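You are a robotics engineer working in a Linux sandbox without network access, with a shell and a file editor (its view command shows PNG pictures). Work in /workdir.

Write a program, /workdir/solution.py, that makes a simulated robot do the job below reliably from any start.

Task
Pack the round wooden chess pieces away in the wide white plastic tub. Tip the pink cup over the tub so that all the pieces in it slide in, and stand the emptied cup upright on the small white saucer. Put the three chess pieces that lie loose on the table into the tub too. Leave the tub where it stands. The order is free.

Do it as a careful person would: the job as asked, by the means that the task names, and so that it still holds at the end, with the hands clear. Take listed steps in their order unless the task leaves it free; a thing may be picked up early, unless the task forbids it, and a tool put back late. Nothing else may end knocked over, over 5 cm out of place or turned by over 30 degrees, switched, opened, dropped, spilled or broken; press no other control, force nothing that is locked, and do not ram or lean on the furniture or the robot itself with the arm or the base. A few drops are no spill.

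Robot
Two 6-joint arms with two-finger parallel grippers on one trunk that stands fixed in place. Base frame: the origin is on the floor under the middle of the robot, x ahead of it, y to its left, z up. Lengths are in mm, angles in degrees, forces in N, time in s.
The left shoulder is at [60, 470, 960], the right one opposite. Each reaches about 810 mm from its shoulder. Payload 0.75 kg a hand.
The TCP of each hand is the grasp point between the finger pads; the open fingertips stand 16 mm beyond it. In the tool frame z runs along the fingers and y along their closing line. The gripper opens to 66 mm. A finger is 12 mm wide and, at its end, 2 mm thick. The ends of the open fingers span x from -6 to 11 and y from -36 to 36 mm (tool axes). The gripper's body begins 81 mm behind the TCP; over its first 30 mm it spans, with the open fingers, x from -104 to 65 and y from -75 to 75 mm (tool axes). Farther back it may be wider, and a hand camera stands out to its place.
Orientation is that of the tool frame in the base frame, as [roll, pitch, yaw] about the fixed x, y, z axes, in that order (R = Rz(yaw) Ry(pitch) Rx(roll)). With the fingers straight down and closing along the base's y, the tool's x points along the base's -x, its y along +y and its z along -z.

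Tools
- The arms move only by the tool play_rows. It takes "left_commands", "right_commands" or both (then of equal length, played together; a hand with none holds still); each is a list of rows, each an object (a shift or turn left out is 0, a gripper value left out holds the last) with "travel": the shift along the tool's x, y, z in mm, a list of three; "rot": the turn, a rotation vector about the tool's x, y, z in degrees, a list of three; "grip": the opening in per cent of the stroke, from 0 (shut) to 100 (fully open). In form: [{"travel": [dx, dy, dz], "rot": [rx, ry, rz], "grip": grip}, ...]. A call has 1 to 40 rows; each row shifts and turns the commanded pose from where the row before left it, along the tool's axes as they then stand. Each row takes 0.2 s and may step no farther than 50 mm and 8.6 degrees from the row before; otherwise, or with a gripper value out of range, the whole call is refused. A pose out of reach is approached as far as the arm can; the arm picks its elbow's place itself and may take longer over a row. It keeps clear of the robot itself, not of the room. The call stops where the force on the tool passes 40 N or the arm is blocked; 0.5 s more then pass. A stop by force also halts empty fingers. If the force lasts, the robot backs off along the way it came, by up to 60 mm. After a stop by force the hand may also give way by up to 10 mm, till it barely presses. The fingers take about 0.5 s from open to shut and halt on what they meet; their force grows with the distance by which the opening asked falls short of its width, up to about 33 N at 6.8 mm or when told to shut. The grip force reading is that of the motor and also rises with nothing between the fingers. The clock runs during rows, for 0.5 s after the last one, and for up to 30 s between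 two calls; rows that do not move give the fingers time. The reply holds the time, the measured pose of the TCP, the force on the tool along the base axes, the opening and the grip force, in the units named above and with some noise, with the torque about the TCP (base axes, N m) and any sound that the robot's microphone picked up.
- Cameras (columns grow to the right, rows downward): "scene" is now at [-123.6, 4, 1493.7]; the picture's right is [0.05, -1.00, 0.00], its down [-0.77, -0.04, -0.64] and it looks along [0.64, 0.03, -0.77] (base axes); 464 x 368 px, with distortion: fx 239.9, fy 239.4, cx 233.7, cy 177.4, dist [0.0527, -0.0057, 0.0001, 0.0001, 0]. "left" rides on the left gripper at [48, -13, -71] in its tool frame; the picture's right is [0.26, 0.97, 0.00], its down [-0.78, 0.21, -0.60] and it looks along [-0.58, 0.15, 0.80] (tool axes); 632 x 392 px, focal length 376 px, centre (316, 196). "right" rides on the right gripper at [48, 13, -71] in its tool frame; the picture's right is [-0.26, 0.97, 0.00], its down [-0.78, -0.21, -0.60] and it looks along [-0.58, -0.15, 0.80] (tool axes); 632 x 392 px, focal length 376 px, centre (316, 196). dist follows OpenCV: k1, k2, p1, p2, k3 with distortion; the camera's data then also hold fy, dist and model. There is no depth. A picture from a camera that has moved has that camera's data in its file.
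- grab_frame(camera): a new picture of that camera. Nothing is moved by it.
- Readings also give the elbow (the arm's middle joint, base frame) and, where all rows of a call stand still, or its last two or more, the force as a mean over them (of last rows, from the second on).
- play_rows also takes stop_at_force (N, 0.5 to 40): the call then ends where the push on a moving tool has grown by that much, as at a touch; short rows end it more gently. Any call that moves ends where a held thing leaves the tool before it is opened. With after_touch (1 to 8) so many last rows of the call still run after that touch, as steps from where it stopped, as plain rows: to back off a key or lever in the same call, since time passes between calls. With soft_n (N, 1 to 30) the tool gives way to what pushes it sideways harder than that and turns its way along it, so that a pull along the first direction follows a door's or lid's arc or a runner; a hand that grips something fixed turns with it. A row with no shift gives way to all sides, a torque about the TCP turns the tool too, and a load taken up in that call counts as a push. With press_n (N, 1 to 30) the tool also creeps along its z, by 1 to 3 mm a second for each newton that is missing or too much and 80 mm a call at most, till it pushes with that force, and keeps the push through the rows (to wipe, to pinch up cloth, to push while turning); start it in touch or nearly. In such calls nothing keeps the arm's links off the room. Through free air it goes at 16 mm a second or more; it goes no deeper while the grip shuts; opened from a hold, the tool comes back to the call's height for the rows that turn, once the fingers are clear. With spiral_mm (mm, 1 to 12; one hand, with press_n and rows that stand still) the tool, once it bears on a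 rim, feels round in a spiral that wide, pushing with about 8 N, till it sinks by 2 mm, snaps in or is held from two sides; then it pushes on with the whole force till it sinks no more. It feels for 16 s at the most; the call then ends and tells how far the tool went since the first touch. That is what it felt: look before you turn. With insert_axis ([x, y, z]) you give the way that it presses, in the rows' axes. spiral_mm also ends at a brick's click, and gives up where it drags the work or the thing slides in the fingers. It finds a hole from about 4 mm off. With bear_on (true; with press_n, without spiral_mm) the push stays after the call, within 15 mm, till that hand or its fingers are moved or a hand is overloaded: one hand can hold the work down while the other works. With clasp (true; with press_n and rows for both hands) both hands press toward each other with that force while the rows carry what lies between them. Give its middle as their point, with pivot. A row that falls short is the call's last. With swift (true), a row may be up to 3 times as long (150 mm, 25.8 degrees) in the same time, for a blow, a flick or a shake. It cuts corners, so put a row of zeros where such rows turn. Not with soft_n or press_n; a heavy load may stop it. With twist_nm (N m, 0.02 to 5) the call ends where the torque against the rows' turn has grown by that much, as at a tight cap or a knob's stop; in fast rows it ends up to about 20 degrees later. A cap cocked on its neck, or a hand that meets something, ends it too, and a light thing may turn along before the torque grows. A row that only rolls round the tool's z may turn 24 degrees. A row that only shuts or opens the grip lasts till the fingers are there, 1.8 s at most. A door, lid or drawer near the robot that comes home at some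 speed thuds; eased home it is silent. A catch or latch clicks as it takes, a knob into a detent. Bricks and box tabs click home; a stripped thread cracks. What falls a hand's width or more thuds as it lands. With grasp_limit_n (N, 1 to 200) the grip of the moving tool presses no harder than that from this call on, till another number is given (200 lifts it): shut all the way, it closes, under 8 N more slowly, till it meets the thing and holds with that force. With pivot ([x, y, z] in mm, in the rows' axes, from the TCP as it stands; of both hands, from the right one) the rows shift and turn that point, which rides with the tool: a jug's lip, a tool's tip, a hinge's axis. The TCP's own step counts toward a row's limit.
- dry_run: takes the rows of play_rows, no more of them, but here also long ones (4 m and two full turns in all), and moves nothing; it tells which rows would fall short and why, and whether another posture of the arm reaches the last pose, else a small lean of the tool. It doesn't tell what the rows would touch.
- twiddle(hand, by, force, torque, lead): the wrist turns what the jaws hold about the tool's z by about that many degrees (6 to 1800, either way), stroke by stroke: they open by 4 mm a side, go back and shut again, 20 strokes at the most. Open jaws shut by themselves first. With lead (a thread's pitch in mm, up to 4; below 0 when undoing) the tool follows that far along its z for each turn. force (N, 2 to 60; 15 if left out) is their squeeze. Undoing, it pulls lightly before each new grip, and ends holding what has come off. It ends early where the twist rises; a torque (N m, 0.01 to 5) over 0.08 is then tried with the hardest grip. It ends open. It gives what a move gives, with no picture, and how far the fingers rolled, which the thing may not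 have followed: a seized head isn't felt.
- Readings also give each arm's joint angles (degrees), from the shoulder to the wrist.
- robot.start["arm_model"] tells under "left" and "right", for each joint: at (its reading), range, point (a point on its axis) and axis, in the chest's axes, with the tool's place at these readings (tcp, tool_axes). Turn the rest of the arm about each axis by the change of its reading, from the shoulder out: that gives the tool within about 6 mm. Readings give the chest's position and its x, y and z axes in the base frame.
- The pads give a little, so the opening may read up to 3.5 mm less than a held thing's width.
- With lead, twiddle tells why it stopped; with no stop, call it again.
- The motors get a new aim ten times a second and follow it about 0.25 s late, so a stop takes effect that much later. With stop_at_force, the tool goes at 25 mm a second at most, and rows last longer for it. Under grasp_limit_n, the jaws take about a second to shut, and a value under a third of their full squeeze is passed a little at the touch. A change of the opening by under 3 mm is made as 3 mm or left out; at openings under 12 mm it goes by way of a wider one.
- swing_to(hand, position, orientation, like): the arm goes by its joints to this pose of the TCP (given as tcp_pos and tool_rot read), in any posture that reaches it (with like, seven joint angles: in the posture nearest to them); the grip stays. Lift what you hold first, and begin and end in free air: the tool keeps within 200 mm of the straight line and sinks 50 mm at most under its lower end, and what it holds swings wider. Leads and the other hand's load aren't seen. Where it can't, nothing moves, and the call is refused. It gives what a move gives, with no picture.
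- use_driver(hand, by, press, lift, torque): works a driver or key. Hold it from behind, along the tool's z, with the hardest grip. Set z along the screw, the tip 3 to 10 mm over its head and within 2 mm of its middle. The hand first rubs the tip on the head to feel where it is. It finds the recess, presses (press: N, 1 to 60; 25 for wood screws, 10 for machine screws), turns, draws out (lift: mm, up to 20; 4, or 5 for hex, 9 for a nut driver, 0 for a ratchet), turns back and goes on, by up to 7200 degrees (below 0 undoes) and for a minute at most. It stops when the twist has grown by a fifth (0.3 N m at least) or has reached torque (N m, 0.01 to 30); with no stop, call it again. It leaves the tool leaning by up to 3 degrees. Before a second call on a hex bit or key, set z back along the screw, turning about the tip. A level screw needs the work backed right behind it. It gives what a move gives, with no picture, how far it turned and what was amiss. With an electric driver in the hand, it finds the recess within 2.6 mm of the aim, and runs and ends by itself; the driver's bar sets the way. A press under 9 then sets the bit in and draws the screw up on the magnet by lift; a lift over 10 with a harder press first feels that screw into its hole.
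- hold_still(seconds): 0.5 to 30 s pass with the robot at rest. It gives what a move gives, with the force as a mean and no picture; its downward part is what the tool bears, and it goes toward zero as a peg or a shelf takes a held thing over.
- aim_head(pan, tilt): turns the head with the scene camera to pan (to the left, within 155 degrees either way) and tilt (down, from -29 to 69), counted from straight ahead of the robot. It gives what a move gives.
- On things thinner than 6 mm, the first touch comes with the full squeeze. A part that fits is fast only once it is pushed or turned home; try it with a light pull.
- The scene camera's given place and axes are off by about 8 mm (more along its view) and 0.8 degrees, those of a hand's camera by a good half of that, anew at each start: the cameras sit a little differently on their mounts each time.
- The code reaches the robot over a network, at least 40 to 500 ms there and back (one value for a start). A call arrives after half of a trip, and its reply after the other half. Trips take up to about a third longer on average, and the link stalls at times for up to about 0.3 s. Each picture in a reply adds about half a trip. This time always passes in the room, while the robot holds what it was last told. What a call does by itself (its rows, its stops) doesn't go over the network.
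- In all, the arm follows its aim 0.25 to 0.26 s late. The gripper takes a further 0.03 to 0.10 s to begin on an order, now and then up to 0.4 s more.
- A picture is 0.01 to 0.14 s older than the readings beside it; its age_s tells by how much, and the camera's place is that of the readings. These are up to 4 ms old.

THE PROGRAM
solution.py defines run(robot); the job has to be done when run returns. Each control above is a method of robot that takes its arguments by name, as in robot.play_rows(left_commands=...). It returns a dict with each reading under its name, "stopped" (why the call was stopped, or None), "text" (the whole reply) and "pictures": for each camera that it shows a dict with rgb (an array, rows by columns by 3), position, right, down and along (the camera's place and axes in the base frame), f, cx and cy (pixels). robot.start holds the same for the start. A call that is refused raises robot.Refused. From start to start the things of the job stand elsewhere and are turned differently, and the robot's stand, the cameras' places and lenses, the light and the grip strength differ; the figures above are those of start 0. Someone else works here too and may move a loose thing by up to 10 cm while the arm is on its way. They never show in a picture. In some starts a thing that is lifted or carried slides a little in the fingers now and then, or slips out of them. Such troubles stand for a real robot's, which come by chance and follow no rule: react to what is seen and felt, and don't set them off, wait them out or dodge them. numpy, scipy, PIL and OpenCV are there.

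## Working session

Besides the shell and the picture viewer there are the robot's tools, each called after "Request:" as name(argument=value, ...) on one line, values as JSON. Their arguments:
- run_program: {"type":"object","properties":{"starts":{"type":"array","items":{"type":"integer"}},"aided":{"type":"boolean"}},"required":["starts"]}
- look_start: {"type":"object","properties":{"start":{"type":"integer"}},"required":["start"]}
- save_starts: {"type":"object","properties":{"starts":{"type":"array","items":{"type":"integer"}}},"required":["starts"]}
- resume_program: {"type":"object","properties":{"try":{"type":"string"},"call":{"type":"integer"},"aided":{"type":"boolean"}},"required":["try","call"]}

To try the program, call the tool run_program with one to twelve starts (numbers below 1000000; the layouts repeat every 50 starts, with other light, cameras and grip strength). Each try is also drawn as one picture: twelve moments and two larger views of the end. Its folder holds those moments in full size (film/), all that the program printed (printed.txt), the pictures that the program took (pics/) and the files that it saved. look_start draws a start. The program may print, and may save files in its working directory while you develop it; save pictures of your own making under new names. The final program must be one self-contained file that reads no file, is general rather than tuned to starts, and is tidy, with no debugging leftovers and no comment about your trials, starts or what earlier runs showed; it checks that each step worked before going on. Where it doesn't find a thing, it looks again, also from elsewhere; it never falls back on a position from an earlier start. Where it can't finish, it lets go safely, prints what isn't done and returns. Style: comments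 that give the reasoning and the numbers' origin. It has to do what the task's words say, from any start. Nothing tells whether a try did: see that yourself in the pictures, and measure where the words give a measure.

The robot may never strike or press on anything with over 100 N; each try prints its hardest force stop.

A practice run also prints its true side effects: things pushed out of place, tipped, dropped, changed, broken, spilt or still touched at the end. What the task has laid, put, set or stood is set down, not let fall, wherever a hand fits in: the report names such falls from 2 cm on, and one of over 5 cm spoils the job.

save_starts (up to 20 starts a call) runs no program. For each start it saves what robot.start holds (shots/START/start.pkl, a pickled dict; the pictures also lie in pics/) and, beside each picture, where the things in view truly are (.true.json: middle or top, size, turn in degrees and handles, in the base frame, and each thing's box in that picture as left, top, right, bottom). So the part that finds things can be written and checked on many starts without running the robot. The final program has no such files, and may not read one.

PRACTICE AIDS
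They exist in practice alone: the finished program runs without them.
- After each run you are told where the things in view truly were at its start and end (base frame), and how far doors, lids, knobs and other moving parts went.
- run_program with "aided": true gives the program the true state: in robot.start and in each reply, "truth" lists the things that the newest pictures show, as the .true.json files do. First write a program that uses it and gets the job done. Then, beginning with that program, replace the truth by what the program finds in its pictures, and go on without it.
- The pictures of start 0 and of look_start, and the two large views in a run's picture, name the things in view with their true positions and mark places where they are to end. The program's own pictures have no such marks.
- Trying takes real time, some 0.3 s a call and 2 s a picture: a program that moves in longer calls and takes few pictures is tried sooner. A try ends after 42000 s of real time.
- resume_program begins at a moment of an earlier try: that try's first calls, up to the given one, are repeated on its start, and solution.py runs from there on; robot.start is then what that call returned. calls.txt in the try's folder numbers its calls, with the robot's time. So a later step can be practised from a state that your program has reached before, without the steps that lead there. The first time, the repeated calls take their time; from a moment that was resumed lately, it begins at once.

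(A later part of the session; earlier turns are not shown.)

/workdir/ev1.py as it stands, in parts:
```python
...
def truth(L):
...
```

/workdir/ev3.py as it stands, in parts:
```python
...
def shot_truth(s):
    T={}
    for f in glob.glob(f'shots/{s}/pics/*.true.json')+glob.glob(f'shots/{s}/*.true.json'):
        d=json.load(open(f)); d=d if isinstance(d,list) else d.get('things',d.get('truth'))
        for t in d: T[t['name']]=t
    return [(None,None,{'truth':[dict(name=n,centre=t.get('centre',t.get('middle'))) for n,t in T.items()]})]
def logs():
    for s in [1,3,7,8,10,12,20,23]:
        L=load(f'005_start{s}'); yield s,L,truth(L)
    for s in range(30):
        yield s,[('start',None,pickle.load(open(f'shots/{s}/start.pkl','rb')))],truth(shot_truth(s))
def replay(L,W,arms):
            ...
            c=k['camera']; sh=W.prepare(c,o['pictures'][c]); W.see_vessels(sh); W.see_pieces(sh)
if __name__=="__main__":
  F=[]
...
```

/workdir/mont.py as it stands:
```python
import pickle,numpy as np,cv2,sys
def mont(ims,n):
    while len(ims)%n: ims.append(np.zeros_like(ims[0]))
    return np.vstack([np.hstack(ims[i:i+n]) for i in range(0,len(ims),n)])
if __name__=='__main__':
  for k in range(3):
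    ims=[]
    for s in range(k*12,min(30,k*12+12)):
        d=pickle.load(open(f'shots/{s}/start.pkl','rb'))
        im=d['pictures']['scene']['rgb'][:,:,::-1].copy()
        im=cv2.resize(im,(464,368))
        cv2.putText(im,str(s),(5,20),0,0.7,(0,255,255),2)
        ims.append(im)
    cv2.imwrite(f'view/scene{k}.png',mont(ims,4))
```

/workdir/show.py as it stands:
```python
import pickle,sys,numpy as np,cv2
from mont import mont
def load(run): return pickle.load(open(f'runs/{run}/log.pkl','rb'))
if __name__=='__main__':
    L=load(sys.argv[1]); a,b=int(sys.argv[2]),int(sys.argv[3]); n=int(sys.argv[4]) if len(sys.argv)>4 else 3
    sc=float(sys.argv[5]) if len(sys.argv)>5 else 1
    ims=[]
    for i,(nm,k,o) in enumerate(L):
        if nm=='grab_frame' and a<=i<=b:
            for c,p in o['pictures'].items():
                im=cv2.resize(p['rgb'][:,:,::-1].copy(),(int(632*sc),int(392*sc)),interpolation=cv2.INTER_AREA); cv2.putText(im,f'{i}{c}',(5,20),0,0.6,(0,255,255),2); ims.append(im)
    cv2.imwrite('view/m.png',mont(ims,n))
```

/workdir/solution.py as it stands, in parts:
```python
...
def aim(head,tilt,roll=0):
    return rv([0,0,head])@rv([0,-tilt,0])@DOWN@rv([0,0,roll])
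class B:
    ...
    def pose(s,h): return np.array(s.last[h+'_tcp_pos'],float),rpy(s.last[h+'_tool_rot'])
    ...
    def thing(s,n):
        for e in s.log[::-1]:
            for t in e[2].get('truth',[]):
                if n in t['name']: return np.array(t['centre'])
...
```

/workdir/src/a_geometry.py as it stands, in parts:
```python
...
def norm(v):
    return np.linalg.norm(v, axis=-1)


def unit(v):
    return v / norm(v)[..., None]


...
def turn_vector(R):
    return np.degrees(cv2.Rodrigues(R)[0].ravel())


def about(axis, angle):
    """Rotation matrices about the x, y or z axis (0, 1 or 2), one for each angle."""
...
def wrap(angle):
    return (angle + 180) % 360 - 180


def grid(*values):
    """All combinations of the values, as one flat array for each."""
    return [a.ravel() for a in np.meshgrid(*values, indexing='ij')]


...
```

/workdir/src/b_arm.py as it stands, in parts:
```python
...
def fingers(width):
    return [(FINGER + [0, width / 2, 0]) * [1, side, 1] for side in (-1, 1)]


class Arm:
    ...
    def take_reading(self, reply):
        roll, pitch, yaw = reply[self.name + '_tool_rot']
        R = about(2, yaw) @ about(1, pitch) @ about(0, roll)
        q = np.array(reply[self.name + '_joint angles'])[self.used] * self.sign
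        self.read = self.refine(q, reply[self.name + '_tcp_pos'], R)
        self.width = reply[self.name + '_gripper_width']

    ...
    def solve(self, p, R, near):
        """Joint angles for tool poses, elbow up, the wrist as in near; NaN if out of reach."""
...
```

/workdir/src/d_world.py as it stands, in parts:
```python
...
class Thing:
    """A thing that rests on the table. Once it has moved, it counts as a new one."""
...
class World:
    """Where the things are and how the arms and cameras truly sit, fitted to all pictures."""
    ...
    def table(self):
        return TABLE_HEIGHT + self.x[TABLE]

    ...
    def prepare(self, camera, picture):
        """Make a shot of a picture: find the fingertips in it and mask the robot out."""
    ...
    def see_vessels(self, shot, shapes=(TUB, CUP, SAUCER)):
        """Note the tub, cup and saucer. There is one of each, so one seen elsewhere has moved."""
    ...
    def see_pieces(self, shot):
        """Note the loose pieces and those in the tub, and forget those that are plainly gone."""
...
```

```bash
cd /workdir && cat > src/e_plan.py <<'E'
# ---------------------------------------------------------------------------------- planning

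# Paces, as the most mm and degrees in one row of 0.2 s.
FREE, CARRY, GENTLE = (100, 20), (60, 14), (24, 7)

TUB_FLOOR, TUB_FLOOR_RADIUS = 3.0, 60.0     # the wall flares from there to the rim
HOVER = 45.0            # from this far above its grasp the hand has its last look at a piece
CUP_TILT = 46.0         # any flatter, and the bracket under the hand nears the table
CUP_GRIP_HEIGHT = 30.0  # the tapered cup leaves 2 mm a side to the open fingers here
CUP_SEAT = 7.0          # how high the cup's foot stands in the saucer's bowl
POUR_TILT = 80.0        # half a roll at this tilt tips the cup by 126 degrees


def hand_points(width):
    """Points all over the hand, in tool axes; the first eight are the fingertips' corners."""
    left, right = fingers(width)
    tips, roots = np.vstack([left[:4], right[:4]]), np.vstack([left[4:], right[4:]])
    return np.vstack([tips + share * (roots - tips) for share in np.linspace(0, 1, 5)]
                     + [RAIL, CAMERA, BRACKET, WRIST])


def rows_needed(start, q):
    """About how many rows a move takes, for comparing plans."""
    return np.abs((q - start) / [12, 10, 12, 18, 18, 22]).max(-1)


class Planner:
    """Chooses among many ways of doing a step the one that is in reach, clear and short."""

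    def __init__(self, world):
        self.world = world

    def clearance(self, arm, q, width=OPEN, spare=(), load=(), reach_down=0):
        """The hand's and its load's least distance from the table, the deck and the things.

        The things in spare don't count, and the fingertips may come reach_down mm nearer the table.
        """
        world = self.world
        local = np.vstack([hand_points(width), np.reshape(load, (-1, 3))])
        gaps = []
        for joints in (q - arm.offset, q):      # the robot guards its deck by the read pose
            p, R = arm.pose(joints)
            x, y, z = np.moveaxis(R @ local.T + p[..., None], -2, 0)
            gaps.append(np.maximum(x - DECK_FRONT, z - DECK_TOP))
        z = z - world.table
        gaps.append(z + reach_down * (np.arange(len(local)) < 8))
        standing = [(thing.shape, thing.foot) for thing in world.things if thing not in spare]
        for shape, foot in standing + [(PIECE, foot) for foot in world.packed]:
            r = np.hypot(x - foot[0], y - foot[1])
            gap = np.maximum(r - shape.radius, z + world.table - foot[2] - shape.height)
            if shape is TUB:
                gap = np.maximum(gap, 0.6 * z - 0.8 * (r - TUB_FLOOR_RADIUS - 2))
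            gaps.append(gap)
        return np.min(gaps, (0, -1))

    def choose(self, arm, start, stages, cost, least, **checks):
        """The best of many candidates, each a row of tool poses (stages) to be gone through.

        Gives its cost, its joint angles at each stage and its number, or None if none will do.
        """
        path, q = [], start
        for p, R in stages:
            q = arm.solve(p, R, q)
            path.append(q)
        path = np.stack(path, 1)
        read = path - arm.offset
        spare = np.minimum(read - arm.limits[0], arm.limits[1] - read).min((1, 2))
        bend = np.abs(read[..., 4]).min(1)      # a straight wrist can turn either of two ways
        step = np.abs(np.diff(path, axis=1)).max((1, 2), initial=0)
        cost = cost + rows_needed(start, path[:, 0]) + 0.1 * np.maximum(25 - bend, 0)
        cost += 0.2 * np.maximum(15 - spare, 0)
        numbers = np.flatnonzero((spare > 4) & (bend > 10) & (step < 60))
        numbers = numbers[np.argsort(cost[numbers])]
        for batch in np.split(numbers, range(80, len(numbers), 80)):
            if len(batch):
                gap = self.clearance(arm, path[batch], **checks).min(1)
                total = np.where(gap > least, cost[batch] + 0.4 * np.maximum(18 - gap, 0), np.inf)
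                if np.isfinite(total.min()):
                    best = batch[total.argmin()]
                    return total.min(), path[best], best
        return None

    def raised(self, arm, q, by):
        p, R = arm.pose(q)
        return arm.solve(p + by * UP, R, q) if by else q

    def route(self, arm, start, goal, **checks):
        """Joint angles to pass on the way from start to goal, no higher than it takes to be clear."""
        ends = self.clearance(arm, np.array([start, goal]), **checks)
        shares = np.linspace(0, 1, 15)[:, None]
        need = np.minimum(22, np.minimum(ends[0] - 2 + 150 * shares, ends[1] + 148 - 150 * shares))
        best = None
        for rise, fall in sorted(zip(*grid(*[(0, 45, 90, 150)] * 2)), key=sum):
            a, b = self.raised(arm, start, rise), self.raised(arm, goal, fall)
            ups = self.clearance(arm, np.array([a, b]), **checks)
            need = np.minimum(22, np.minimum(ups[0] - 2 + 100 * shares, ups[1] + 98 - 100 * shares))
            gap = self.clearance(arm, a + shares * (b - a), **checks)
            path = [a] * bool(rise) + [b] * bool(fall) + [goal]
            if np.all((np.array(path) > arm.limits[0]) & (np.array(path) < arm.limits[1])):
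                if np.all(gap >= need[:, 0]) and gap[2:-2].min() > 12:
                    return path
                if best is None or gap[1:-1].min() > best[0]:
                    best = gap[1:-1].min(), path
        return best[1] if best else [goal]

    @staticmethod
    def over_piece(foot, R):
        """Where the TCP grips a piece: its middle between the pads, the fingertips just down."""
        tips = R @ FINGER[:2].T
        p = foot + (0.5 - tips[..., 2, :].min(-1))[..., None] * UP
        along = (p[..., 2] - foot[..., 2] - PIECE.level) / -R[..., 2, 2]
        return p - (along[..., None] * R[..., 2] + 2.5 * R[..., 0]) * [1, 1, 0]

    def pick(self, arm, piece, start, tilts, avoid=()):
        """Hover over a piece and grip it. Gives the plan and the tilt."""
        heading, tilt = grid(np.arange(0, 360, 15), tilts)
        R = aim(heading, tilt)
        p = self.over_piece(piece.foot, R)
        cost = np.abs(tilt) / 6
        for failed in avoid:
            cost = cost + 8 * (np.sum(R[..., 1] * failed[:, 1], -1)**2)
        plan = self.choose(arm, start, [(p + HOVER * UP, R), (p, R)], cost, 3,
                           spare=[piece], reach_down=30)
        return plan and (*plan[:2], tilt[plan[2]])

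    def put(self, arm, start, tilt):
        """Hover over a free spot of the tub's floor and set a piece down that is held at tilt."""
        tub = self.world.the(TUB)
        spots = np.vstack([40 * CIRCLE[::4], 20 * CIRCLE[::8], [0, 0, 0]]) + tub.foot + TUB_FLOOR * UP
        crowding = np.zeros(len(spots))
        for foot in self.world.packed:
            crowding += np.maximum(44 - norm((spots - foot)[:, :2]), 0)
        spot, heading, slant = grid(np.arange(len(spots)), np.arange(0, 360, 30), (0, -12, 12, -24, 24))
        R = aim(heading, tilt + slant)
        p = self.over_piece(spots[spot], R) + (2 + 0.2 * np.abs(slant))[:, None] * UP
        return self.choose(arm, start, [(p + 85 * UP, R), (p, R)],
                           crowding[spot] + np.abs(slant) / 3, 2, width=44, reach_down=30)

    def cup_stages(self, foot, heading, axes=None):
        """Tool poses beside a standing cup, and round it."""
        R = aim(heading, CUP_TILT, 180) if axes is None else axes
        p = foot + CUP_GRIP_HEIGHT * UP
        back = about(2, heading) @ [-58, 0, 14]
        return [(p + back + 60 * UP, R), (p + back, R), (p + 0 * back, R), (p + 0 * back + 60 * UP, R)]

    def take_cup(self, arm, start):
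        cup = self.world.the(CUP)
        heading = np.arange(0, 360, 6.0)
        plan = self.choose(arm, start, self.cup_stages(cup.foot, heading), 0 * heading, 5, spare=[cup])
        return plan and (*plan[:2], heading[plan[2]])

    def pour(self, arm, start, load):
        """Roll the cup over above the tub, with its lip about as low as the tub's rim."""
        tub = self.world.the(TUB)
        heading, way, height, past = grid(np.arange(0, 360, 12), (-1, 1), (100, 115, 135), (20, 0, -20))
        p = tub.foot + (about(2, heading) @ [1, 0, 0]) * past[:, None]
        stages = []
        for share in np.linspace(0, 1, 8):
            R = aim(heading, CUP_TILT + (POUR_TILT - CUP_TILT) * share, 180 + 170 * way * share)
            stages.append((p + (140 + (height - 140) * share**2)[:, None] * UP, R))
        return self.choose(arm, start, stages, height / 8 - past / 12, 10, width=62, load=load,
                           spare=self.world.all(CUP))

    def stand_cup(self, arm, start, foot, hold):
        """Lower the cup, whose foot and axes in tool axes are hold, onto foot, and back away."""
        heading = np.arange(0, 360, 6.0)
        at, axes = hold
        R = about(2, heading) @ aim(0, np.degrees(np.arccos(-axes[2, 2])), 180)
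        p = foot - R @ at
        back = about(2, heading) @ [-58, 0, 14]
        stages = [(p + 50 * UP, R), (p, R), (p + back, R), (p + back + 70 * UP, R)]
        return self.choose(arm, start, stages, 0 * heading, 3,
                           spare=self.world.all(CUP) + self.world.all(SAUCER))

    def look_at(self, arm, start, target):
        """A pose from which the hand's camera has the target above the fingers in its picture."""
        heading, tilt, distance = grid(np.arange(0, 360, 20), (-36, -18, 0, 18), (280, 360))
        R = aim(heading, tilt)
        sight = R @ arm.mount[1] @ unit(np.array([0, -0.2, 1]))
        p = target - distance[:, None] * sight - R @ arm.mount[0]
        return self.choose(arm, start, [(p, R)], 6 * sight[:, 2], 40)

    def rest(self, arm):
        """Out at the arm's own side, clear of the scene camera's view, facing the table."""
        p = arm.shoulder + [270, -arm.side * 70, 50]
        return arm.solve(p, aim(-arm.side * 70, 0), np.array([0, 0, 90, 0, 90, 0]))


E
cat > src/f_job.py <<'E'
# --------------------------------------------------------------------------------------- job

LOOSE_PIECES = 3
CUP_FORCE = 12


class Stopped(Exception):
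    """A move ended before its last row."""


class CannotGoOn(Exception):
    """The rest of a step can't be done."""


class Job:
    def __init__(self, robot):
        self.robot = robot
        self.arms = {name: Arm(name, robot.start) for name in ('left', 'right')}
        self.world = World(self.arms)
        self.plan = Planner(self.world)
        self.put_away = 0
        self.active = None

    def other(self, arm):
        return next(other for other in self.arms.values() if other is not arm)

    def goal(self, arm):
        return arm.queue[-1][2] if arm.queue else arm.joints

    def move(self, arm, q, pace, grip=None):
        start = self.goal(arm)
        p, R = arm.pose(start + np.linspace(0, 1, 7)[:, None] * (q - start))
        swing = max(norm(turn_vector(a.T @ b)) for a, b in zip(R, R[1:]))
        count = int(6 * max(norm(np.diff(p, axis=0)).max() / pace[0], swing / pace[1])) + 1
        lag = FRICTION * np.clip((q - start) / 0.3, -1, 1) - SAG
        for true in np.linspace(start, q, count + 1)[1:]:
            arm.queue.append((true - arm.offset + lag, grip, true))

    def stay(self, arm, grip=None):
        command = arm.queue[-1][0] if arm.queue else arm.command
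        arm.queue.append((command, grip, self.goal(arm)))

    def travel(self, arm, q, pace, grip=None, **checks):
        for via in self.plan.route(arm, self.goal(arm), q, **checks):
            self.move(arm, via, pace, grip)

    def play(self, arm, **options):
        other = self.other(arm)
        while arm.queue:
            count = min(len(arm.queue), 40)
            rows, swift = {}, False
            for each in (arm, other) if other.queue else (arm,):
                while len(each.queue) < count:
                    self.stay(each)
                steps, each.queue = each.queue[:count], each.queue[count:]
                p, R = each.pose(np.array([each.command] + [step[0] for step in steps]))
                rows[each.name + '_commands'] = commands = []
                for i, (each.command, grip, _) in enumerate(steps):
                    shift, spin = R[i].T @ (p[i + 1] - p[i]), turn_vector(R[i].T @ R[i + 1])
                    swift |= bool(norm(shift) > 49.9 or norm(spin) > 8.55)
                    commands.append({'travel': shift.tolist(), 'rot': spin.tolist()})
                    if grip is not None:
                        commands[-1]['grip'] = grip
            reply = self.robot.play_rows(**rows, **options, **({'swift': True} if swift else {}))
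            for each in self.arms.values():
                each.take_reading(reply)
            if reply['stopped'] or any('out of reach' in key for key in reply):
                raise Stopped(reply['text'][:300])

    def use(self, arm):
        if self.active is not arm:
            other = self.other(arm)
            self.travel(other, self.plan.rest(other), FREE)
        self.active = arm

    def look(self, camera):
        shot = self.world.prepare(camera, self.robot.grab_frame(camera=camera)['pictures'][camera])
        self.world.see_vessels(shot)
        self.world.see_pieces(shot)
        return shot

    def survey(self):
        world = self.world
        shots = [world.prepare(name, self.robot.start['pictures'][name]) for name in ('scene', 'left', 'right')]
        for shot in shots:
            world.see_vessels(shot)
        for shot in shots:
            world.see_pieces(shot)
        if len(world.things) < 6:
            for arm in self.arms.values():
                self.travel(arm, self.plan.rest(arm), FREE)
            self.play(max(self.arms.values(), key=lambda arm: len(arm.queue)))
            for camera in ('scene', 'left', 'right'):
                if len(world.things) < 6:
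                    self.look(camera)

    def pack_piece(self):
        world = self.world
        options = []
        for piece in world.all(PIECE):
            for arm in self.arms.values():
                plan = self.plan.pick(arm, piece, self.goal(arm), (0, -12, 12, -24, 24, -36, 36))
                if plan and self.plan.put(arm, plan[1][0], plan[2]):
                    options.append((plan[0] + 4 * (arm is not self.active), arm, piece, plan[1], plan[2]))
        _, arm, piece, (hover, grasp), tilt = min(options, key=lambda option: option[0])
        self.use(arm)
        self.travel(arm, hover, FREE, 100)
        self.play(arm)
        shot = self.look(arm.name)
        if piece not in world.things:
            return
        R = arm.pose(grasp)[1]
        p = self.plan.over_piece(piece.foot, R)
        self.move(arm, arm.solve(p + 18 * UP, R, grasp), (40, 8))
        self.move(arm, arm.solve(p, R, grasp), GENTLE)
        self.stay(arm)
        self.stay(arm, 0)
        self.play(arm)
        print('piece', arm.name, piece.foot.round(), tilt, arm.pose(arm.joints)[0] - p, arm.width)
        world.things.remove(piece)
        if arm.width < 22:
            self.stay(arm, 100)
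            self.move(arm, self.plan.raised(arm, arm.joints, 100), CARRY)
            return
        _, (above, down), _ = self.plan.put(arm, arm.joints, tilt)
        self.move(arm, self.plan.raised(arm, arm.joints, 45), CARRY)
        self.travel(arm, above, CARRY, width=44)
        self.play(arm)
        self.look(arm.name)
        _, (above, down), _ = self.plan.put(arm, arm.joints, tilt)
        self.move(arm, self.plan.raised(arm, down, 22), CARRY)
        self.move(arm, down, GENTLE)
        self.stay(arm)
        self.stay(arm, 66)
        self.move(arm, above, CARRY)
        p, R = arm.pose(down)
        world.packed.append(np.r_[(p + 9 * R[:, 2])[:2], world.table + TUB_FLOOR])
        self.put_away += 1

    def empty_cup(self):
        world, plan = self.world, self.plan
        nominal = aim(0, CUP_TILT, 180)
        hold = nominal.T @ (-CUP_GRIP_HEIGHT * UP), nominal.T
        load = (CUP.points[::4] + CUP.level * UP) @ hold[1].T + hold[0]
        options = []
        for arm in self.arms.values():
            take = plan.take_cup(arm, self.goal(arm))
            pour = take and plan.pour(arm, take[1][-1], load)
            stand = pour and plan.stand_cup(arm, pour[1][-1], world.the(SAUCER).foot + CUP_SEAT * UP, hold)
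            if stand:
                options.append((take[0] + pour[0] + stand[0], arm, take))
        _, arm, (_, path, heading) = min(options, key=lambda option: option[0])
        self.use(arm)
        self.travel(arm, path[0], FREE, 100)
        self.play(arm)
        self.look(arm.name)
        cup = world.the(CUP)
        self.move(arm, arm.solve(*plan.cup_stages(cup.foot, heading)[1], path[1]), CARRY)
        self.play(arm)
        self.look(arm.name)
        cup = world.the(CUP)
        p, R = plan.cup_stages(cup.foot, heading)[2]
        self.move(arm, arm.solve(p, R, path[2]), GENTLE)
        self.play(arm)
        print('at cup', arm.name, heading, (arm.pose(arm.joints)[0] - p) @ about(2, heading))
        self.look(arm.name)
        self.stay(arm, 0)
        self.play(arm, grasp_limit_n=CUP_FORCE)
        print('width', arm.width)
        self.robot.grab_frame(camera=arm.name)
        world.things.remove(world.the(CUP))
        self.move(arm, plan.raised(arm, arm.joints, 60), CARRY)
        _, path, _ = plan.pour(arm, self.goal(arm), load)
        self.travel(arm, path[0], CARRY, load=load)
        self.play(arm)
        self.robot.grab_frame(camera=arm.name)
        self.robot.grab_frame(camera='scene')
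        for q in path[1:]:
            self.move(arm, q, (60, 15))
        self.stay(arm)
        self.play(arm)
        for camera in (arm.name, 'scene', self.other(arm).name):
            self.robot.grab_frame(camera=camera)
        _, path, _ = plan.stand_cup(arm, arm.joints, world.the(SAUCER).foot + CUP_SEAT * UP, hold)
        self.travel(arm, path[0], (70, 20), load=load)
        self.play(arm)
        for camera in (arm.name, 'scene', self.other(arm).name):
            self.robot.grab_frame(camera=camera)
        self.move(arm, path[1], GENTLE)
        self.play(arm)
        print('at saucer', arm.pose(arm.joints)[0] - arm.pose(path[1])[0])
        self.robot.grab_frame(camera=arm.name)
        self.stay(arm, 100)
        self.move(arm, path[2], GENTLE)
        self.move(arm, path[3], CARRY)
        self.play(arm)
        self.look(arm.name)
        self.travel(arm, plan.rest(arm), FREE)
        self.play(arm)
        self.look('scene')


def run(robot):
    job = Job(robot)
    job.survey()
    for _ in range(6):
        if job.world.all(PIECE):
            job.pack_piece()
    job.empty_cup()
E
cat > debug_tail.py <<'E'


import pickle, time, traceback
np.set_printoptions(suppress=True, precision=1, linewidth=170)
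class Tracer:
    def __init__(s, robot):
        s.r = robot; s.start = robot.start; s.Refused = robot.Refused; s.log = [('start', None, robot.start)]
    def __getattr__(s, name):
        def call(**k):
            o = getattr(s.r, name)(**k); s.log.append((name, k, o)); return o
        return call
_run = run
def run(robot):
    t = Tracer(robot)
    try: _run(t)
    except Exception: print(traceback.format_exc()[-900:])
    finally: pickle.dump(t.log, open('log.pkl', 'wb'))
E
cat > build.sh <<'E'
cat src/*.py > core.py; cat core.py debug_tail.py > solution.py; python3 -c "import solution"
E
sh build.sh; cat > plantest.py <<'E'
exec(open('ev3.py').read().split('if __name__=="__main__"')[0]); exec(compile(open('src/e_plan.py').read(),'plan','exec'))
nominal = aim(0, CUP_TILT, 180); hold = nominal.T @ (-CUP_GRIP_HEIGHT * UP), nominal.T
load_ = (CUP.points[::4] + CUP.level * UP) @ hold[1].T + hold[0]
for s in range(30):
    st=pickle.load(open(f'shots/{s}/start.pkl','rb')); T=truth(shot_truth(s)); arms={h:Arm(h,st) for h in ('left','right')}; W=World(arms); P=Planner(W)
    for sh,c in T: W.things.append(Thing(W,sh,c))
    out=''; t0=time.process_time()
    for pc in W.all(PIECE):
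        out+=' |'
        for a in arms.values():
            pl=P.pick(a,pc,P.rest(a),(0,-12,12,-24,24,-36,36))
            if pl: pu=P.put(a,pl[1][0],pl[2]); out+=' %s%.0f t%d/%s'%(a.name[0],pl[0],pl[2],pu and '%.0f'%pu[0])
    W.things=[t for t in W.things if t.shape is not PIECE]; out+=' ||'
    for a in arms.values():
        take=P.take_cup(a,P.rest(a)); pour=take and P.pour(a,take[1][-1],load_); stand=pour and P.stand_cup(a,pour[1][-1],W.the(SAUCER).foot+CUP_SEAT*UP,hold)
        if take: out+=' %s %.0f h%d %s / %s / %s'%(a.name[0],take[0],wrap(take[2]),take[1][2][3:].round(),pour and ('%.0f'%pour[0],pour[1][-1][3:].round().tolist(),int(a.pose(pour[1][-1])[0][2]-730)),stand and ('%.0f'%stand[0],stand[1][1][3:].round().tolist()))
    print(s,out,'%.2f'%(time.process_time()-t0))
E
python3 plantest.py
```

```text
0  | r7 t0/8 | r5 t0/10 | l9 t12/7 r6 t0/10 || l 5 h30 [64. 53. 43.] / ('19', [131.0, 43.0, -136.0], 134) / ('9', [6.0, 88.0, 5.0]) 0.05
1  | r6 t0/12 | l11 t12/14 r5 t0/14 | l6 t0/15 r8 t0/11 || l 5 h6 [81. 39. 52.] / ('21', [131.0, 37.0, -132.0], 134) / ('12', [115.0, -52.0, 130.0]) 0.04
2  | l19 t-36/5 r8 t0/None | l6 t0/8 r7 t0/None | l7 t0/6 r8 t0/None || l 4 h24 [78. 44. 42.] / ('18', [127.0, 48.0, -136.0], 134) / ('7', [27.0, 79.0, 23.0]) 0.05
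3  | r5 t0/12 | l7 t0/11 r8 t0/11 | l12 t12/9 r5 t0/12 || l 5 h30 [64. 53. 43.] / ('19', [133.0, 39.0, -135.0], 135) / ('7', [10.0, 86.0, 10.0]) 0.04
4  | r6 t0/15 | l10 t12/8 r5 t0/16 | l8 t12/10 r10 t12/14 || l 5 h42 [60. 56. 46.] / ('19', [118.0, 46.0, -126.0], 134) / ('7', [19.0, 89.0, 19.0]) 0.04
5  | r10 t12/12 | r5 t0/13 | l7 t0/None r6 t0/12 || l 5 h-72 [-99.  30. -45.] / ('25', [-138.0, 32.0, 136.0], 134) / ('8', [-131.0, 31.0, -20.0]) 0.03
6  | r6 t0/None | l15 t-24/4 r7 t0/None | l7 t0/9 r7 t0/None || l 5 h12 [105.  32.  37.] / ('20', [131.0, 42.0, -136.0], 135) / ('7', [27.0, 86.0, 27.0]) 0.04
7  | r5 t0/8 | r6 t12/9 | l12 t24/8 r5 t0/8 || l 5 h-78 [-100.   37.  -33.] / ('20', [-130.0, 42.0, 134.0], 134) / ('8', [-33.0, 83.0, -34.0]) 0.04
8  | r4 t0/18 | r7 t0/16 | l8 t0/11 r6 t0/15 || l 5 h-72 [-97.  34. -41.] / ('21', [-44.0, -36.0, 23.0], 134) / ('5', [-75.0, 48.0, -28.0]) 0.04
9  | r4 t0/None | l12 t12/13 r5 t0/None | l5 t0/12 || l 5 h12 [95. 37. 37.] / ('21', [48.0, -39.0, -26.0], 135) / ('7', [111.0, -50.0, 144.0]) 0.04
10  | r4 t0/15 | r6 t12/16 | l11 t12/4 r5 t0/15 || l 5 h-78 [-100.   37.  -33.] / ('19', [-126.0, 48.0, 136.0], 135) / ('8', [-54.0, 62.0, -46.0]) 0.04
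11  | r6 t0/16 | r5 t0/18 | l12 t24/None r5 t0/16 || l 5 h-60 [-104.   27.  -46.] / ('22', [-46.0, -35.0, 25.0], 134) / ('4', [-89.0, 41.0, -34.0]) 0.03
12  | l6 t0/10 r19 t36/5 | l10 t12/7 | l16 t36/4 || r 5 h54 [105.  32.  37.] / ('17', [82.0, 83.0, -129.0], 135) / ('9', [-53.0, 43.0, -97.0]) 0.04
13  | r5 t0/11 | r4 t0/12 | l8 t12/16 r8 t12/9 || l 6 h-78 [-90.  34. -49.] / ('22', [-54.0, -38.0, 32.0], 135) / ('4', [-87.0, 41.0, -37.0]) 0.04
14  | r6 t0/None | l7 t0/8 r7 t0/None | l6 t0/8 r13 t24/None || l 5 h12 [105.  32.  37.] / ('19', [54.0, -46.0, -27.0], 134) / ('7', [111.0, -50.0, 145.0]) 0.04
15  | r5 t0/11 | l9 t12/8 r8 t12/10 | l6 t0/9 r6 t0/10 || l 5 h-78 [-100.   37.  -33.] / ('20', [-47.0, -44.0, 22.0], 135) / ('5', [-77.0, 46.0, -37.0]) 0.05
16  | r5 t0/13 | l9 t0/None r7 t0/13 | l16 t36/None r6 t0/14 || l 5 h-72 [-97.  34. -41.] / ('23', [-52.0, -36.0, 31.0], 134) / ('5', [-81.0, 45.0, -34.0]) 0.04
17  | r7 t0/11 | l9 t12/9 r6 t0/12 | l8 t12/11 r8 t12/11 || l 5 h30 [64. 53. 43.] / ('19', [133.0, 39.0, -135.0], 135) / ('12', [103.0, -41.0, 127.0]) 0.04
18  | r6 t0/9 | r4 t0/11 | l9 t0/17 r7 t0/8 || l 5 h0 [89. 35. 49.] / ('22', [124.0, 39.0, -127.0], 135) / ('12', [109.0, -48.0, 136.0]) 0.04
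19  | r6 t0/None | l9 t12/8 r8 t12/None | l13 t24/4 r6 t0/None || l 5 h-102 [-59.  57. -46.] / ('18', [-117.0, 49.0, 127.0], 134) / ('7', [-148.0, 38.0, -7.0]) 0.04
20  | r5 t0/7 | l10 t12/12 r5 t0/6 | l17 t36/9 r5 t0/7 || l 5 h-78 [-103.   33.  -37.] / ('21', [-130.0, 38.0, 132.0], 134) / ('8', [-33.0, 83.0, -33.0]) r 10 h48 [ -32.   23. -138.] / ('17', [-121.0, 53.0, 134.0], 134) / ('13', [-115.0, -39.0, -101.0]) 0.05
21  | r6 t0/None | l14 t24/9 r5 t0/None | l7 t0/11 r8 t0/None || l 5 h-66 [-103.   35.  -34.] / ('21', [-136.0, 39.0, 138.0], 135) / ('8', [-34.0, 79.0, -31.0]) 0.04
22  | r8 t0/None | l10 t-12/8 r6 t0/None | l6 t0/11 r14 t24/None || l 5 h36 [72. 47. 48.] / ('19', [131.0, 41.0, -135.0], 134) / ('7', [22.0, 87.0, 22.0]) 0.04
23  | r5 t0/None | l13 t24/12 r4 t0/None | l15 t-24/3 r7 t0/None || l 4 h24 [78. 44. 42.] / ('20', [121.0, 42.0, -127.0], 135) / ('11', [110.0, -48.0, 132.0]) 0.04
24  | r6 t0/10 | r6 t12/16 | r5 t0/12 || l 5 h6 [81. 39. 52.] / ('25', [124.0, 36.0, -125.0], 135) / ('11', [111.0, -48.0, 126.0]) 0.03
25  | r9 t12/14 | r5 t0/18 | l12 t24/None r6 t0/16 || l 5 h12 [81. 38. 54.] / ('23', [134.0, 36.0, -135.0], 135) / ('12', [104.0, -42.0, 128.0]) 0.03
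26  | r5 t0/17 | l14 t24/None r5 t0/17 | l15 t12/None r14 t24/None || l 5 h-12 [88. 25. 65.] / None / None 0.03
27  | r10 t12/12 | l17 t36/13 r4 t0/16 | l7 t0/12 r7 t0/12 || l 5 h30 [72. 48. 44.] / ('21', [132.0, 35.0, -133.0], 135) / ('7', [12.0, 86.0, 11.0]) 0.04
28  | r5 t0/11 | l9 t0/11 r8 t12/12 | l7 t0/12 r9 t0/11 || l 5 h-78 [-100.   37.  -33.] / ('21', [-47.0, -39.0, 25.0], 135) / ('4', [-112.0, 30.0, -36.0]) 0.05
29  | r6 t0/None | l7 t0/9 r6 t0/None | l10 t-12/4 r6 t0/None || l 5 h-66 [-103.   35.  -34.] / ('20', [-58.0, -47.0, 30.0], 135) / ('5', [-101.0, 41.0, -22.0]) 0.04
```

```bash
cd /workdir && cat > dist.py <<'E'
exec(open('ev3.py').read().split('if __name__=="__main__"')[0])
for s in range(30):
    T=truth(shot_truth(s)); T.sort(key=lambda a:a[0].name)
    tub=[c for sh,c in T if sh is TUB][0]
    print(s,' '.join('%s(%d,%d) L%d R%d%s |'%(sh.name[0],c[0],c[1],norm(c[:2]-[60,470]),norm(c[:2]-[60,-470]),' t%d'%norm((c-tub)[:2]) if sh is not TUB and norm((c-tub)[:2])<200 else '') for sh,c in T))
E
python3 dist.py
```

```text
0 c(400,200) L434 R751 | p(573,-273) L902 R549 | p(364,-176) L713 R422 | p(330,-42) L578 R506 t172 | s(243,213) L315 R707 | t(498,-2) L643 R640 |
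1 c(450,150) L504 R732 | p(567,-307) L927 R532 | p(272,-107) L614 R420 | p(340,25) L525 R568 | s(233,33) L469 R531 | t(562,-16) L698 R676 |
2 c(450,250) L447 R818 t193 | p(454,-69) L667 R562 t173 | p(272,43) L476 R555 | p(355,18) L539 R570 t197 | s(349,301) L334 R823 | t(542,80) L620 R731 |
3 c(400,200) L434 R751 | p(431,-204) L769 R456 | p(355,5) L550 R559 t175 | p(280,-109) L619 R422 | s(258,227) L313 R724 | t(530,0) L664 R664 |
4 c(450,250) L447 R818 | p(516,-217) L824 R521 | p(306,-77) L599 R463 | p(247,55) L455 R557 | s(333,236) L359 R756 | t(546,30) L655 R697 |
5 c(450,150) L504 R732 | p(585,-215) L863 R583 t165 | p(421,-260) L814 R417 | p(293,-29) L550 R498 | s(303,117) L428 R635 | t(580,-50) L735 R668 |
6 c(500,300) L471 R886 | p(418,-151) L716 R479 | p(433,-82) L666 R538 | p(354,4) L550 R557 | s(305,181) L378 R695 | t(597,99) L652 R782 |
7 c(400,200) L434 R751 | p(502,-329) L913 R463 | p(243,-201) L695 R325 | p(310,-101) L623 R445 t199 | s(277,122) L410 R630 | t(493,-21) L654 R623 |
8 c(450,200) L474 R775 | p(396,-276) L818 R387 | p(485,-137) L740 R539 t169 | p(308,-37) L564 R498 | s(243,168) L353 R663 | t(559,15) L675 R695 |
9 c(450,250) L447 R818 | p(371,-207) L745 R407 | p(283,-105) L616 R427 | p(375,159) L442 R703 | s(251,126) L393 R625 | t(580,50) L668 R735 |
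10 c(400,200) L434 R751 t192 | p(341,-222) L746 R374 | p(236,-198) L690 R323 | p(268,-98) L604 R426 | s(252,67) L446 R570 | t(503,37) L619 R673 |
11 c(500,200) L516 R801 | p(487,-212) L804 R498 | p(347,-175) L705 R411 | p(326,-93) L622 R461 | s(297,134) L411 R648 | t(580,-2) L702 R699 |
12 c(500,-300) L886 R471 | p(416,106) L509 R677 | p(502,78) L590 R704 | p(569,27) L674 R711 | s(703,-293) L997 R666 | t(370,-100) L648 R482 |
13 c(450,150) L504 R732 | p(414,-234) L787 R425 | p(346,-190) L719 R400 | p(246,-3) L508 R502 | s(343,152) L425 R683 | t(547,-37) L703 R651 |
14 c(500,300) L471 R886 | p(515,-229) L834 R514 | p(335,-3) L547 R541 | p(398,66) L526 R633 | s(316,179) L387 R697 | t(593,119) L638 R794 |
15 c(400,200) L434 R751 | p(377,-210) L750 R409 | p(241,-31) L532 R474 | p(289,-8) L530 R515 | s(246,107) L407 R606 | t(497,6) L637 R646 |
16 c(450,200) L474 R775 | p(417,-210) L768 R441 | p(253,-55) L559 R457 | p(406,-104) L670 R503 t178 | s(328,174) L399 R697 | t(567,-26) L709 R673 |
17 c(400,200) L434 R751 | p(511,-179) L790 R536 t180 | p(302,-58) L580 R477 | p(222,3) L494 R499 | s(312,38) L500 R567 | t(530,0) L664 R664 |
18 c(450,150) L504 R732 | p(496,-223) L818 R501 t181 | p(385,-254) L793 R390 | p(362,-16) L572 R545 t174 | s(239,67) L440 R566 | t(534,-46) L700 R635 |
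19 c(450,250) L447 R818 | p(485,-187) L782 R510 | p(237,-41) L540 R464 | p(395,-77) L641 R516 | s(354,247) L369 R774 | t(550,56) L641 R718 |
20 c(400,150) L466 R707 | p(411,-236) L788 R421 | p(278,-85) L596 R442 | p(325,-157) L680 R410 t197 | s(240,109) L403 R606 | t(491,-50) L675 R601 |
21 c(450,250) L447 R818 | p(521,-231) L839 R519 | p(324,-127) L652 R432 | p(253,38) L473 R543 | s(252,141) L380 R640 | t(563,39) L662 R715 |
22 c(500,300) L471 R886 | p(568,-207) L846 R572 | p(326,-65) L597 R484 | p(404,89) L513 R656 t199 | s(381,297) L364 R831 | t(603,98) L658 R785 |
23 c(450,250) L447 R818 | p(383,-186) L731 R430 | p(266,-135) L639 R393 | p(443,-75) L666 R550 t185 | s(327,91) L463 R621 | t(580,50) L668 R735 |
24 c(450,150) L504 R732 | p(517,-237) L841 R512 t197 | p(251,-196) L692 R334 | p(406,-149) L709 R471 | s(236,3) L499 R504 | t(580,-50) L735 R668 |
25 c(500,200) L516 R801 | p(582,-202) L850 R586 t190 | p(345,-173) L703 R411 | p(369,-76) L627 R500 | s(321,50) L494 R581 | t(593,-12) L718 R702 |
26 c(500,100) L574 R720 | p(485,-279) L861 R465 | p(356,-117) L657 R460 | p(486,15) L623 R645 t184 | s(313,21) L515 R552 | t(630,-100) L806 R679 |
27 c(450,250) L447 R818 | p(594,-205) L860 R596 | p(301,-168) L682 R386 | p(355,-3) L557 R552 | s(271,238) L313 R738 | t(561,-2) L688 R685 |
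28 c(400,200) L434 R751 | p(429,-186) L752 R465 | p(251,-42) L546 R468 | p(366,17) L546 R575 t164 | s(286,54) L473 R570 | t(530,0) L664 R664 |
29 c(450,250) L447 R818 | p(469,-193) L779 R493 | p(274,-27) L541 R491 | p(332,-61) L596 R491 | s(335,228) L366 R750 | t(545,48) L642 R709 |
```

Request:
run_program(starts=[0], aided=true)

```text
start 0: the program ran to its end; ended at 41 s after 40 calls; force stops 0; side effects: none; picture: runs/008_start0/film.png
truly, at the start (base frame, mm): plastic cup middle [400.0, 200.0, 755.0], turned 90.0 degrees; coconut basin middle [498.0, -2.0, 760.0], turned -107.0 degrees; red adviser chess piece middle [400.0, 200.0, 755.0], turned 90.0 degrees; red elephant chess piece middle [400.0, 200.0, 741.0], turned 90.0 degrees; dipping dish middle [243.0, 213.0, 741.0], turned 34.0 degrees; black general chess piece middle [573.0, -273.0, 737.0], turned 49.0 degrees; black elephant chess piece middle [364.0, -176.0, 737.0], turned -63.0 degrees; red horse chess piece middle [330.0, -42.0, 737.0], turned -158.0 degrees; folding table middle [450.0, 0.0, 365.0], turned 90.0 degrees
truly, at the end (base frame, mm): plastic cup middle [242.0, 214.0, 767.0], turned 171.0 degrees; coconut basin middle [498.0, -2.0, 760.0], turned -107.0 degrees; red adviser chess piece middle [490.0, 55.0, 741.0], turned -95.0 degrees; red elephant chess piece middle [460.0, 46.0, 747.0], turned -41.0 degrees; dipping dish middle [243.0, 212.0, 741.0], turned 35.0 degrees; black general chess piece middle [452.0, 13.0, 741.0], turned -2.0 degrees; black elephant chess piece middle [477.0, -41.0, 741.0], turned -50.0 degrees; red horse chess piece middle [521.0, 0.0, 741.0], turned -174.0 degrees
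piece right [ 366. -178.  730.] 0 [4.  3.1 4.7] 29.3
piece right [333. -44. 730.] 0 [3.  1.2 2.2] 30.4
piece right [ 573. -274.  730.] 0 [0.9 2.4 1.7] 30.4
at cup left 30.0 [-1.3 -0.9  2. ]
width 58.5
at saucer [ 1.1 -1.7  5.8]
```

View /workdir/runs/008_start0/film.png

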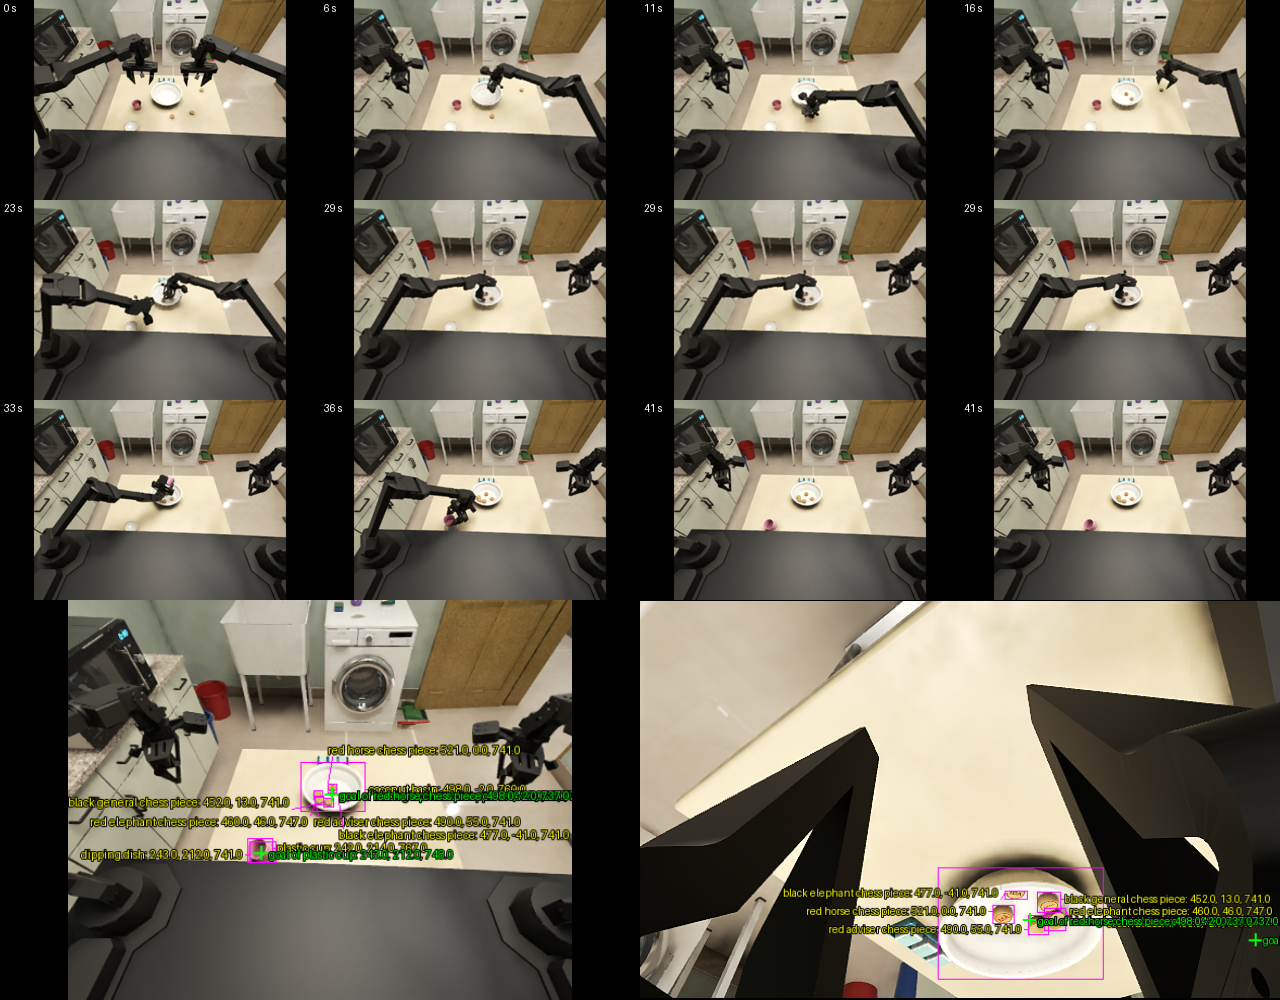

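```bash
cd /workdir && python3 show.py 008_start0 0 100 4 0.75; cat runs/008_start0/calls.txt | cut -c1-150; ls runs/008_start0 runs/008_start0/film
```

```text
1 1.8 s play_rows
2 1.9 s grab_frame
3 3.7 s play_rows
4 5.5 s play_rows
5 5.6 s grab_frame
6 8.5 s play_rows
7 8.5 s grab_frame
8 10.7 s play_rows
9 12.4 s play_rows
10 12.5 s grab_frame
11 16.3 s play_rows
12 16.3 s grab_frame
13 18.5 s play_rows
14 20.7 s play_rows
15 20.7 s grab_frame
16 22.6 s play_rows
17 22.6 s grab_frame
18 23.7 s play_rows
19 23.7 s grab_frame
20 25.1 s play_rows
21 25.1 s grab_frame
22 26.6 s play_rows
23 26.6 s grab_frame
24 28.9 s play_rows
25 29.0 s grab_frame
26 29.1 s grab_frame
27 32.7 s play_rows
28 32.7 s grab_frame
29 32.8 s grab_frame
30 32.9 s grab_frame
31 35.9 s play_rows
32 35.9 s grab_frame
33 36.0 s grab_frame
34 36.1 s grab_frame
35 37.3 s play_rows
36 37.3 s grab_frame
37 39.3 s play_rows
38 39.4 s grab_frame
39 40.8 s play_rows
40 40.9 s grab_frame
runs/008_start0:
calls.txt
film
film.png
log.pkl
pics
printed.txt
solution.py

runs/008_start0/film:
00_0s.png
01_6s.png
02_11s.png
03_16s.png
04_23s.png
05_29s.png
06_29s.png
07_29s.png
08_33s.png
09_36s.png
10_41s.png
11_41s.png
```

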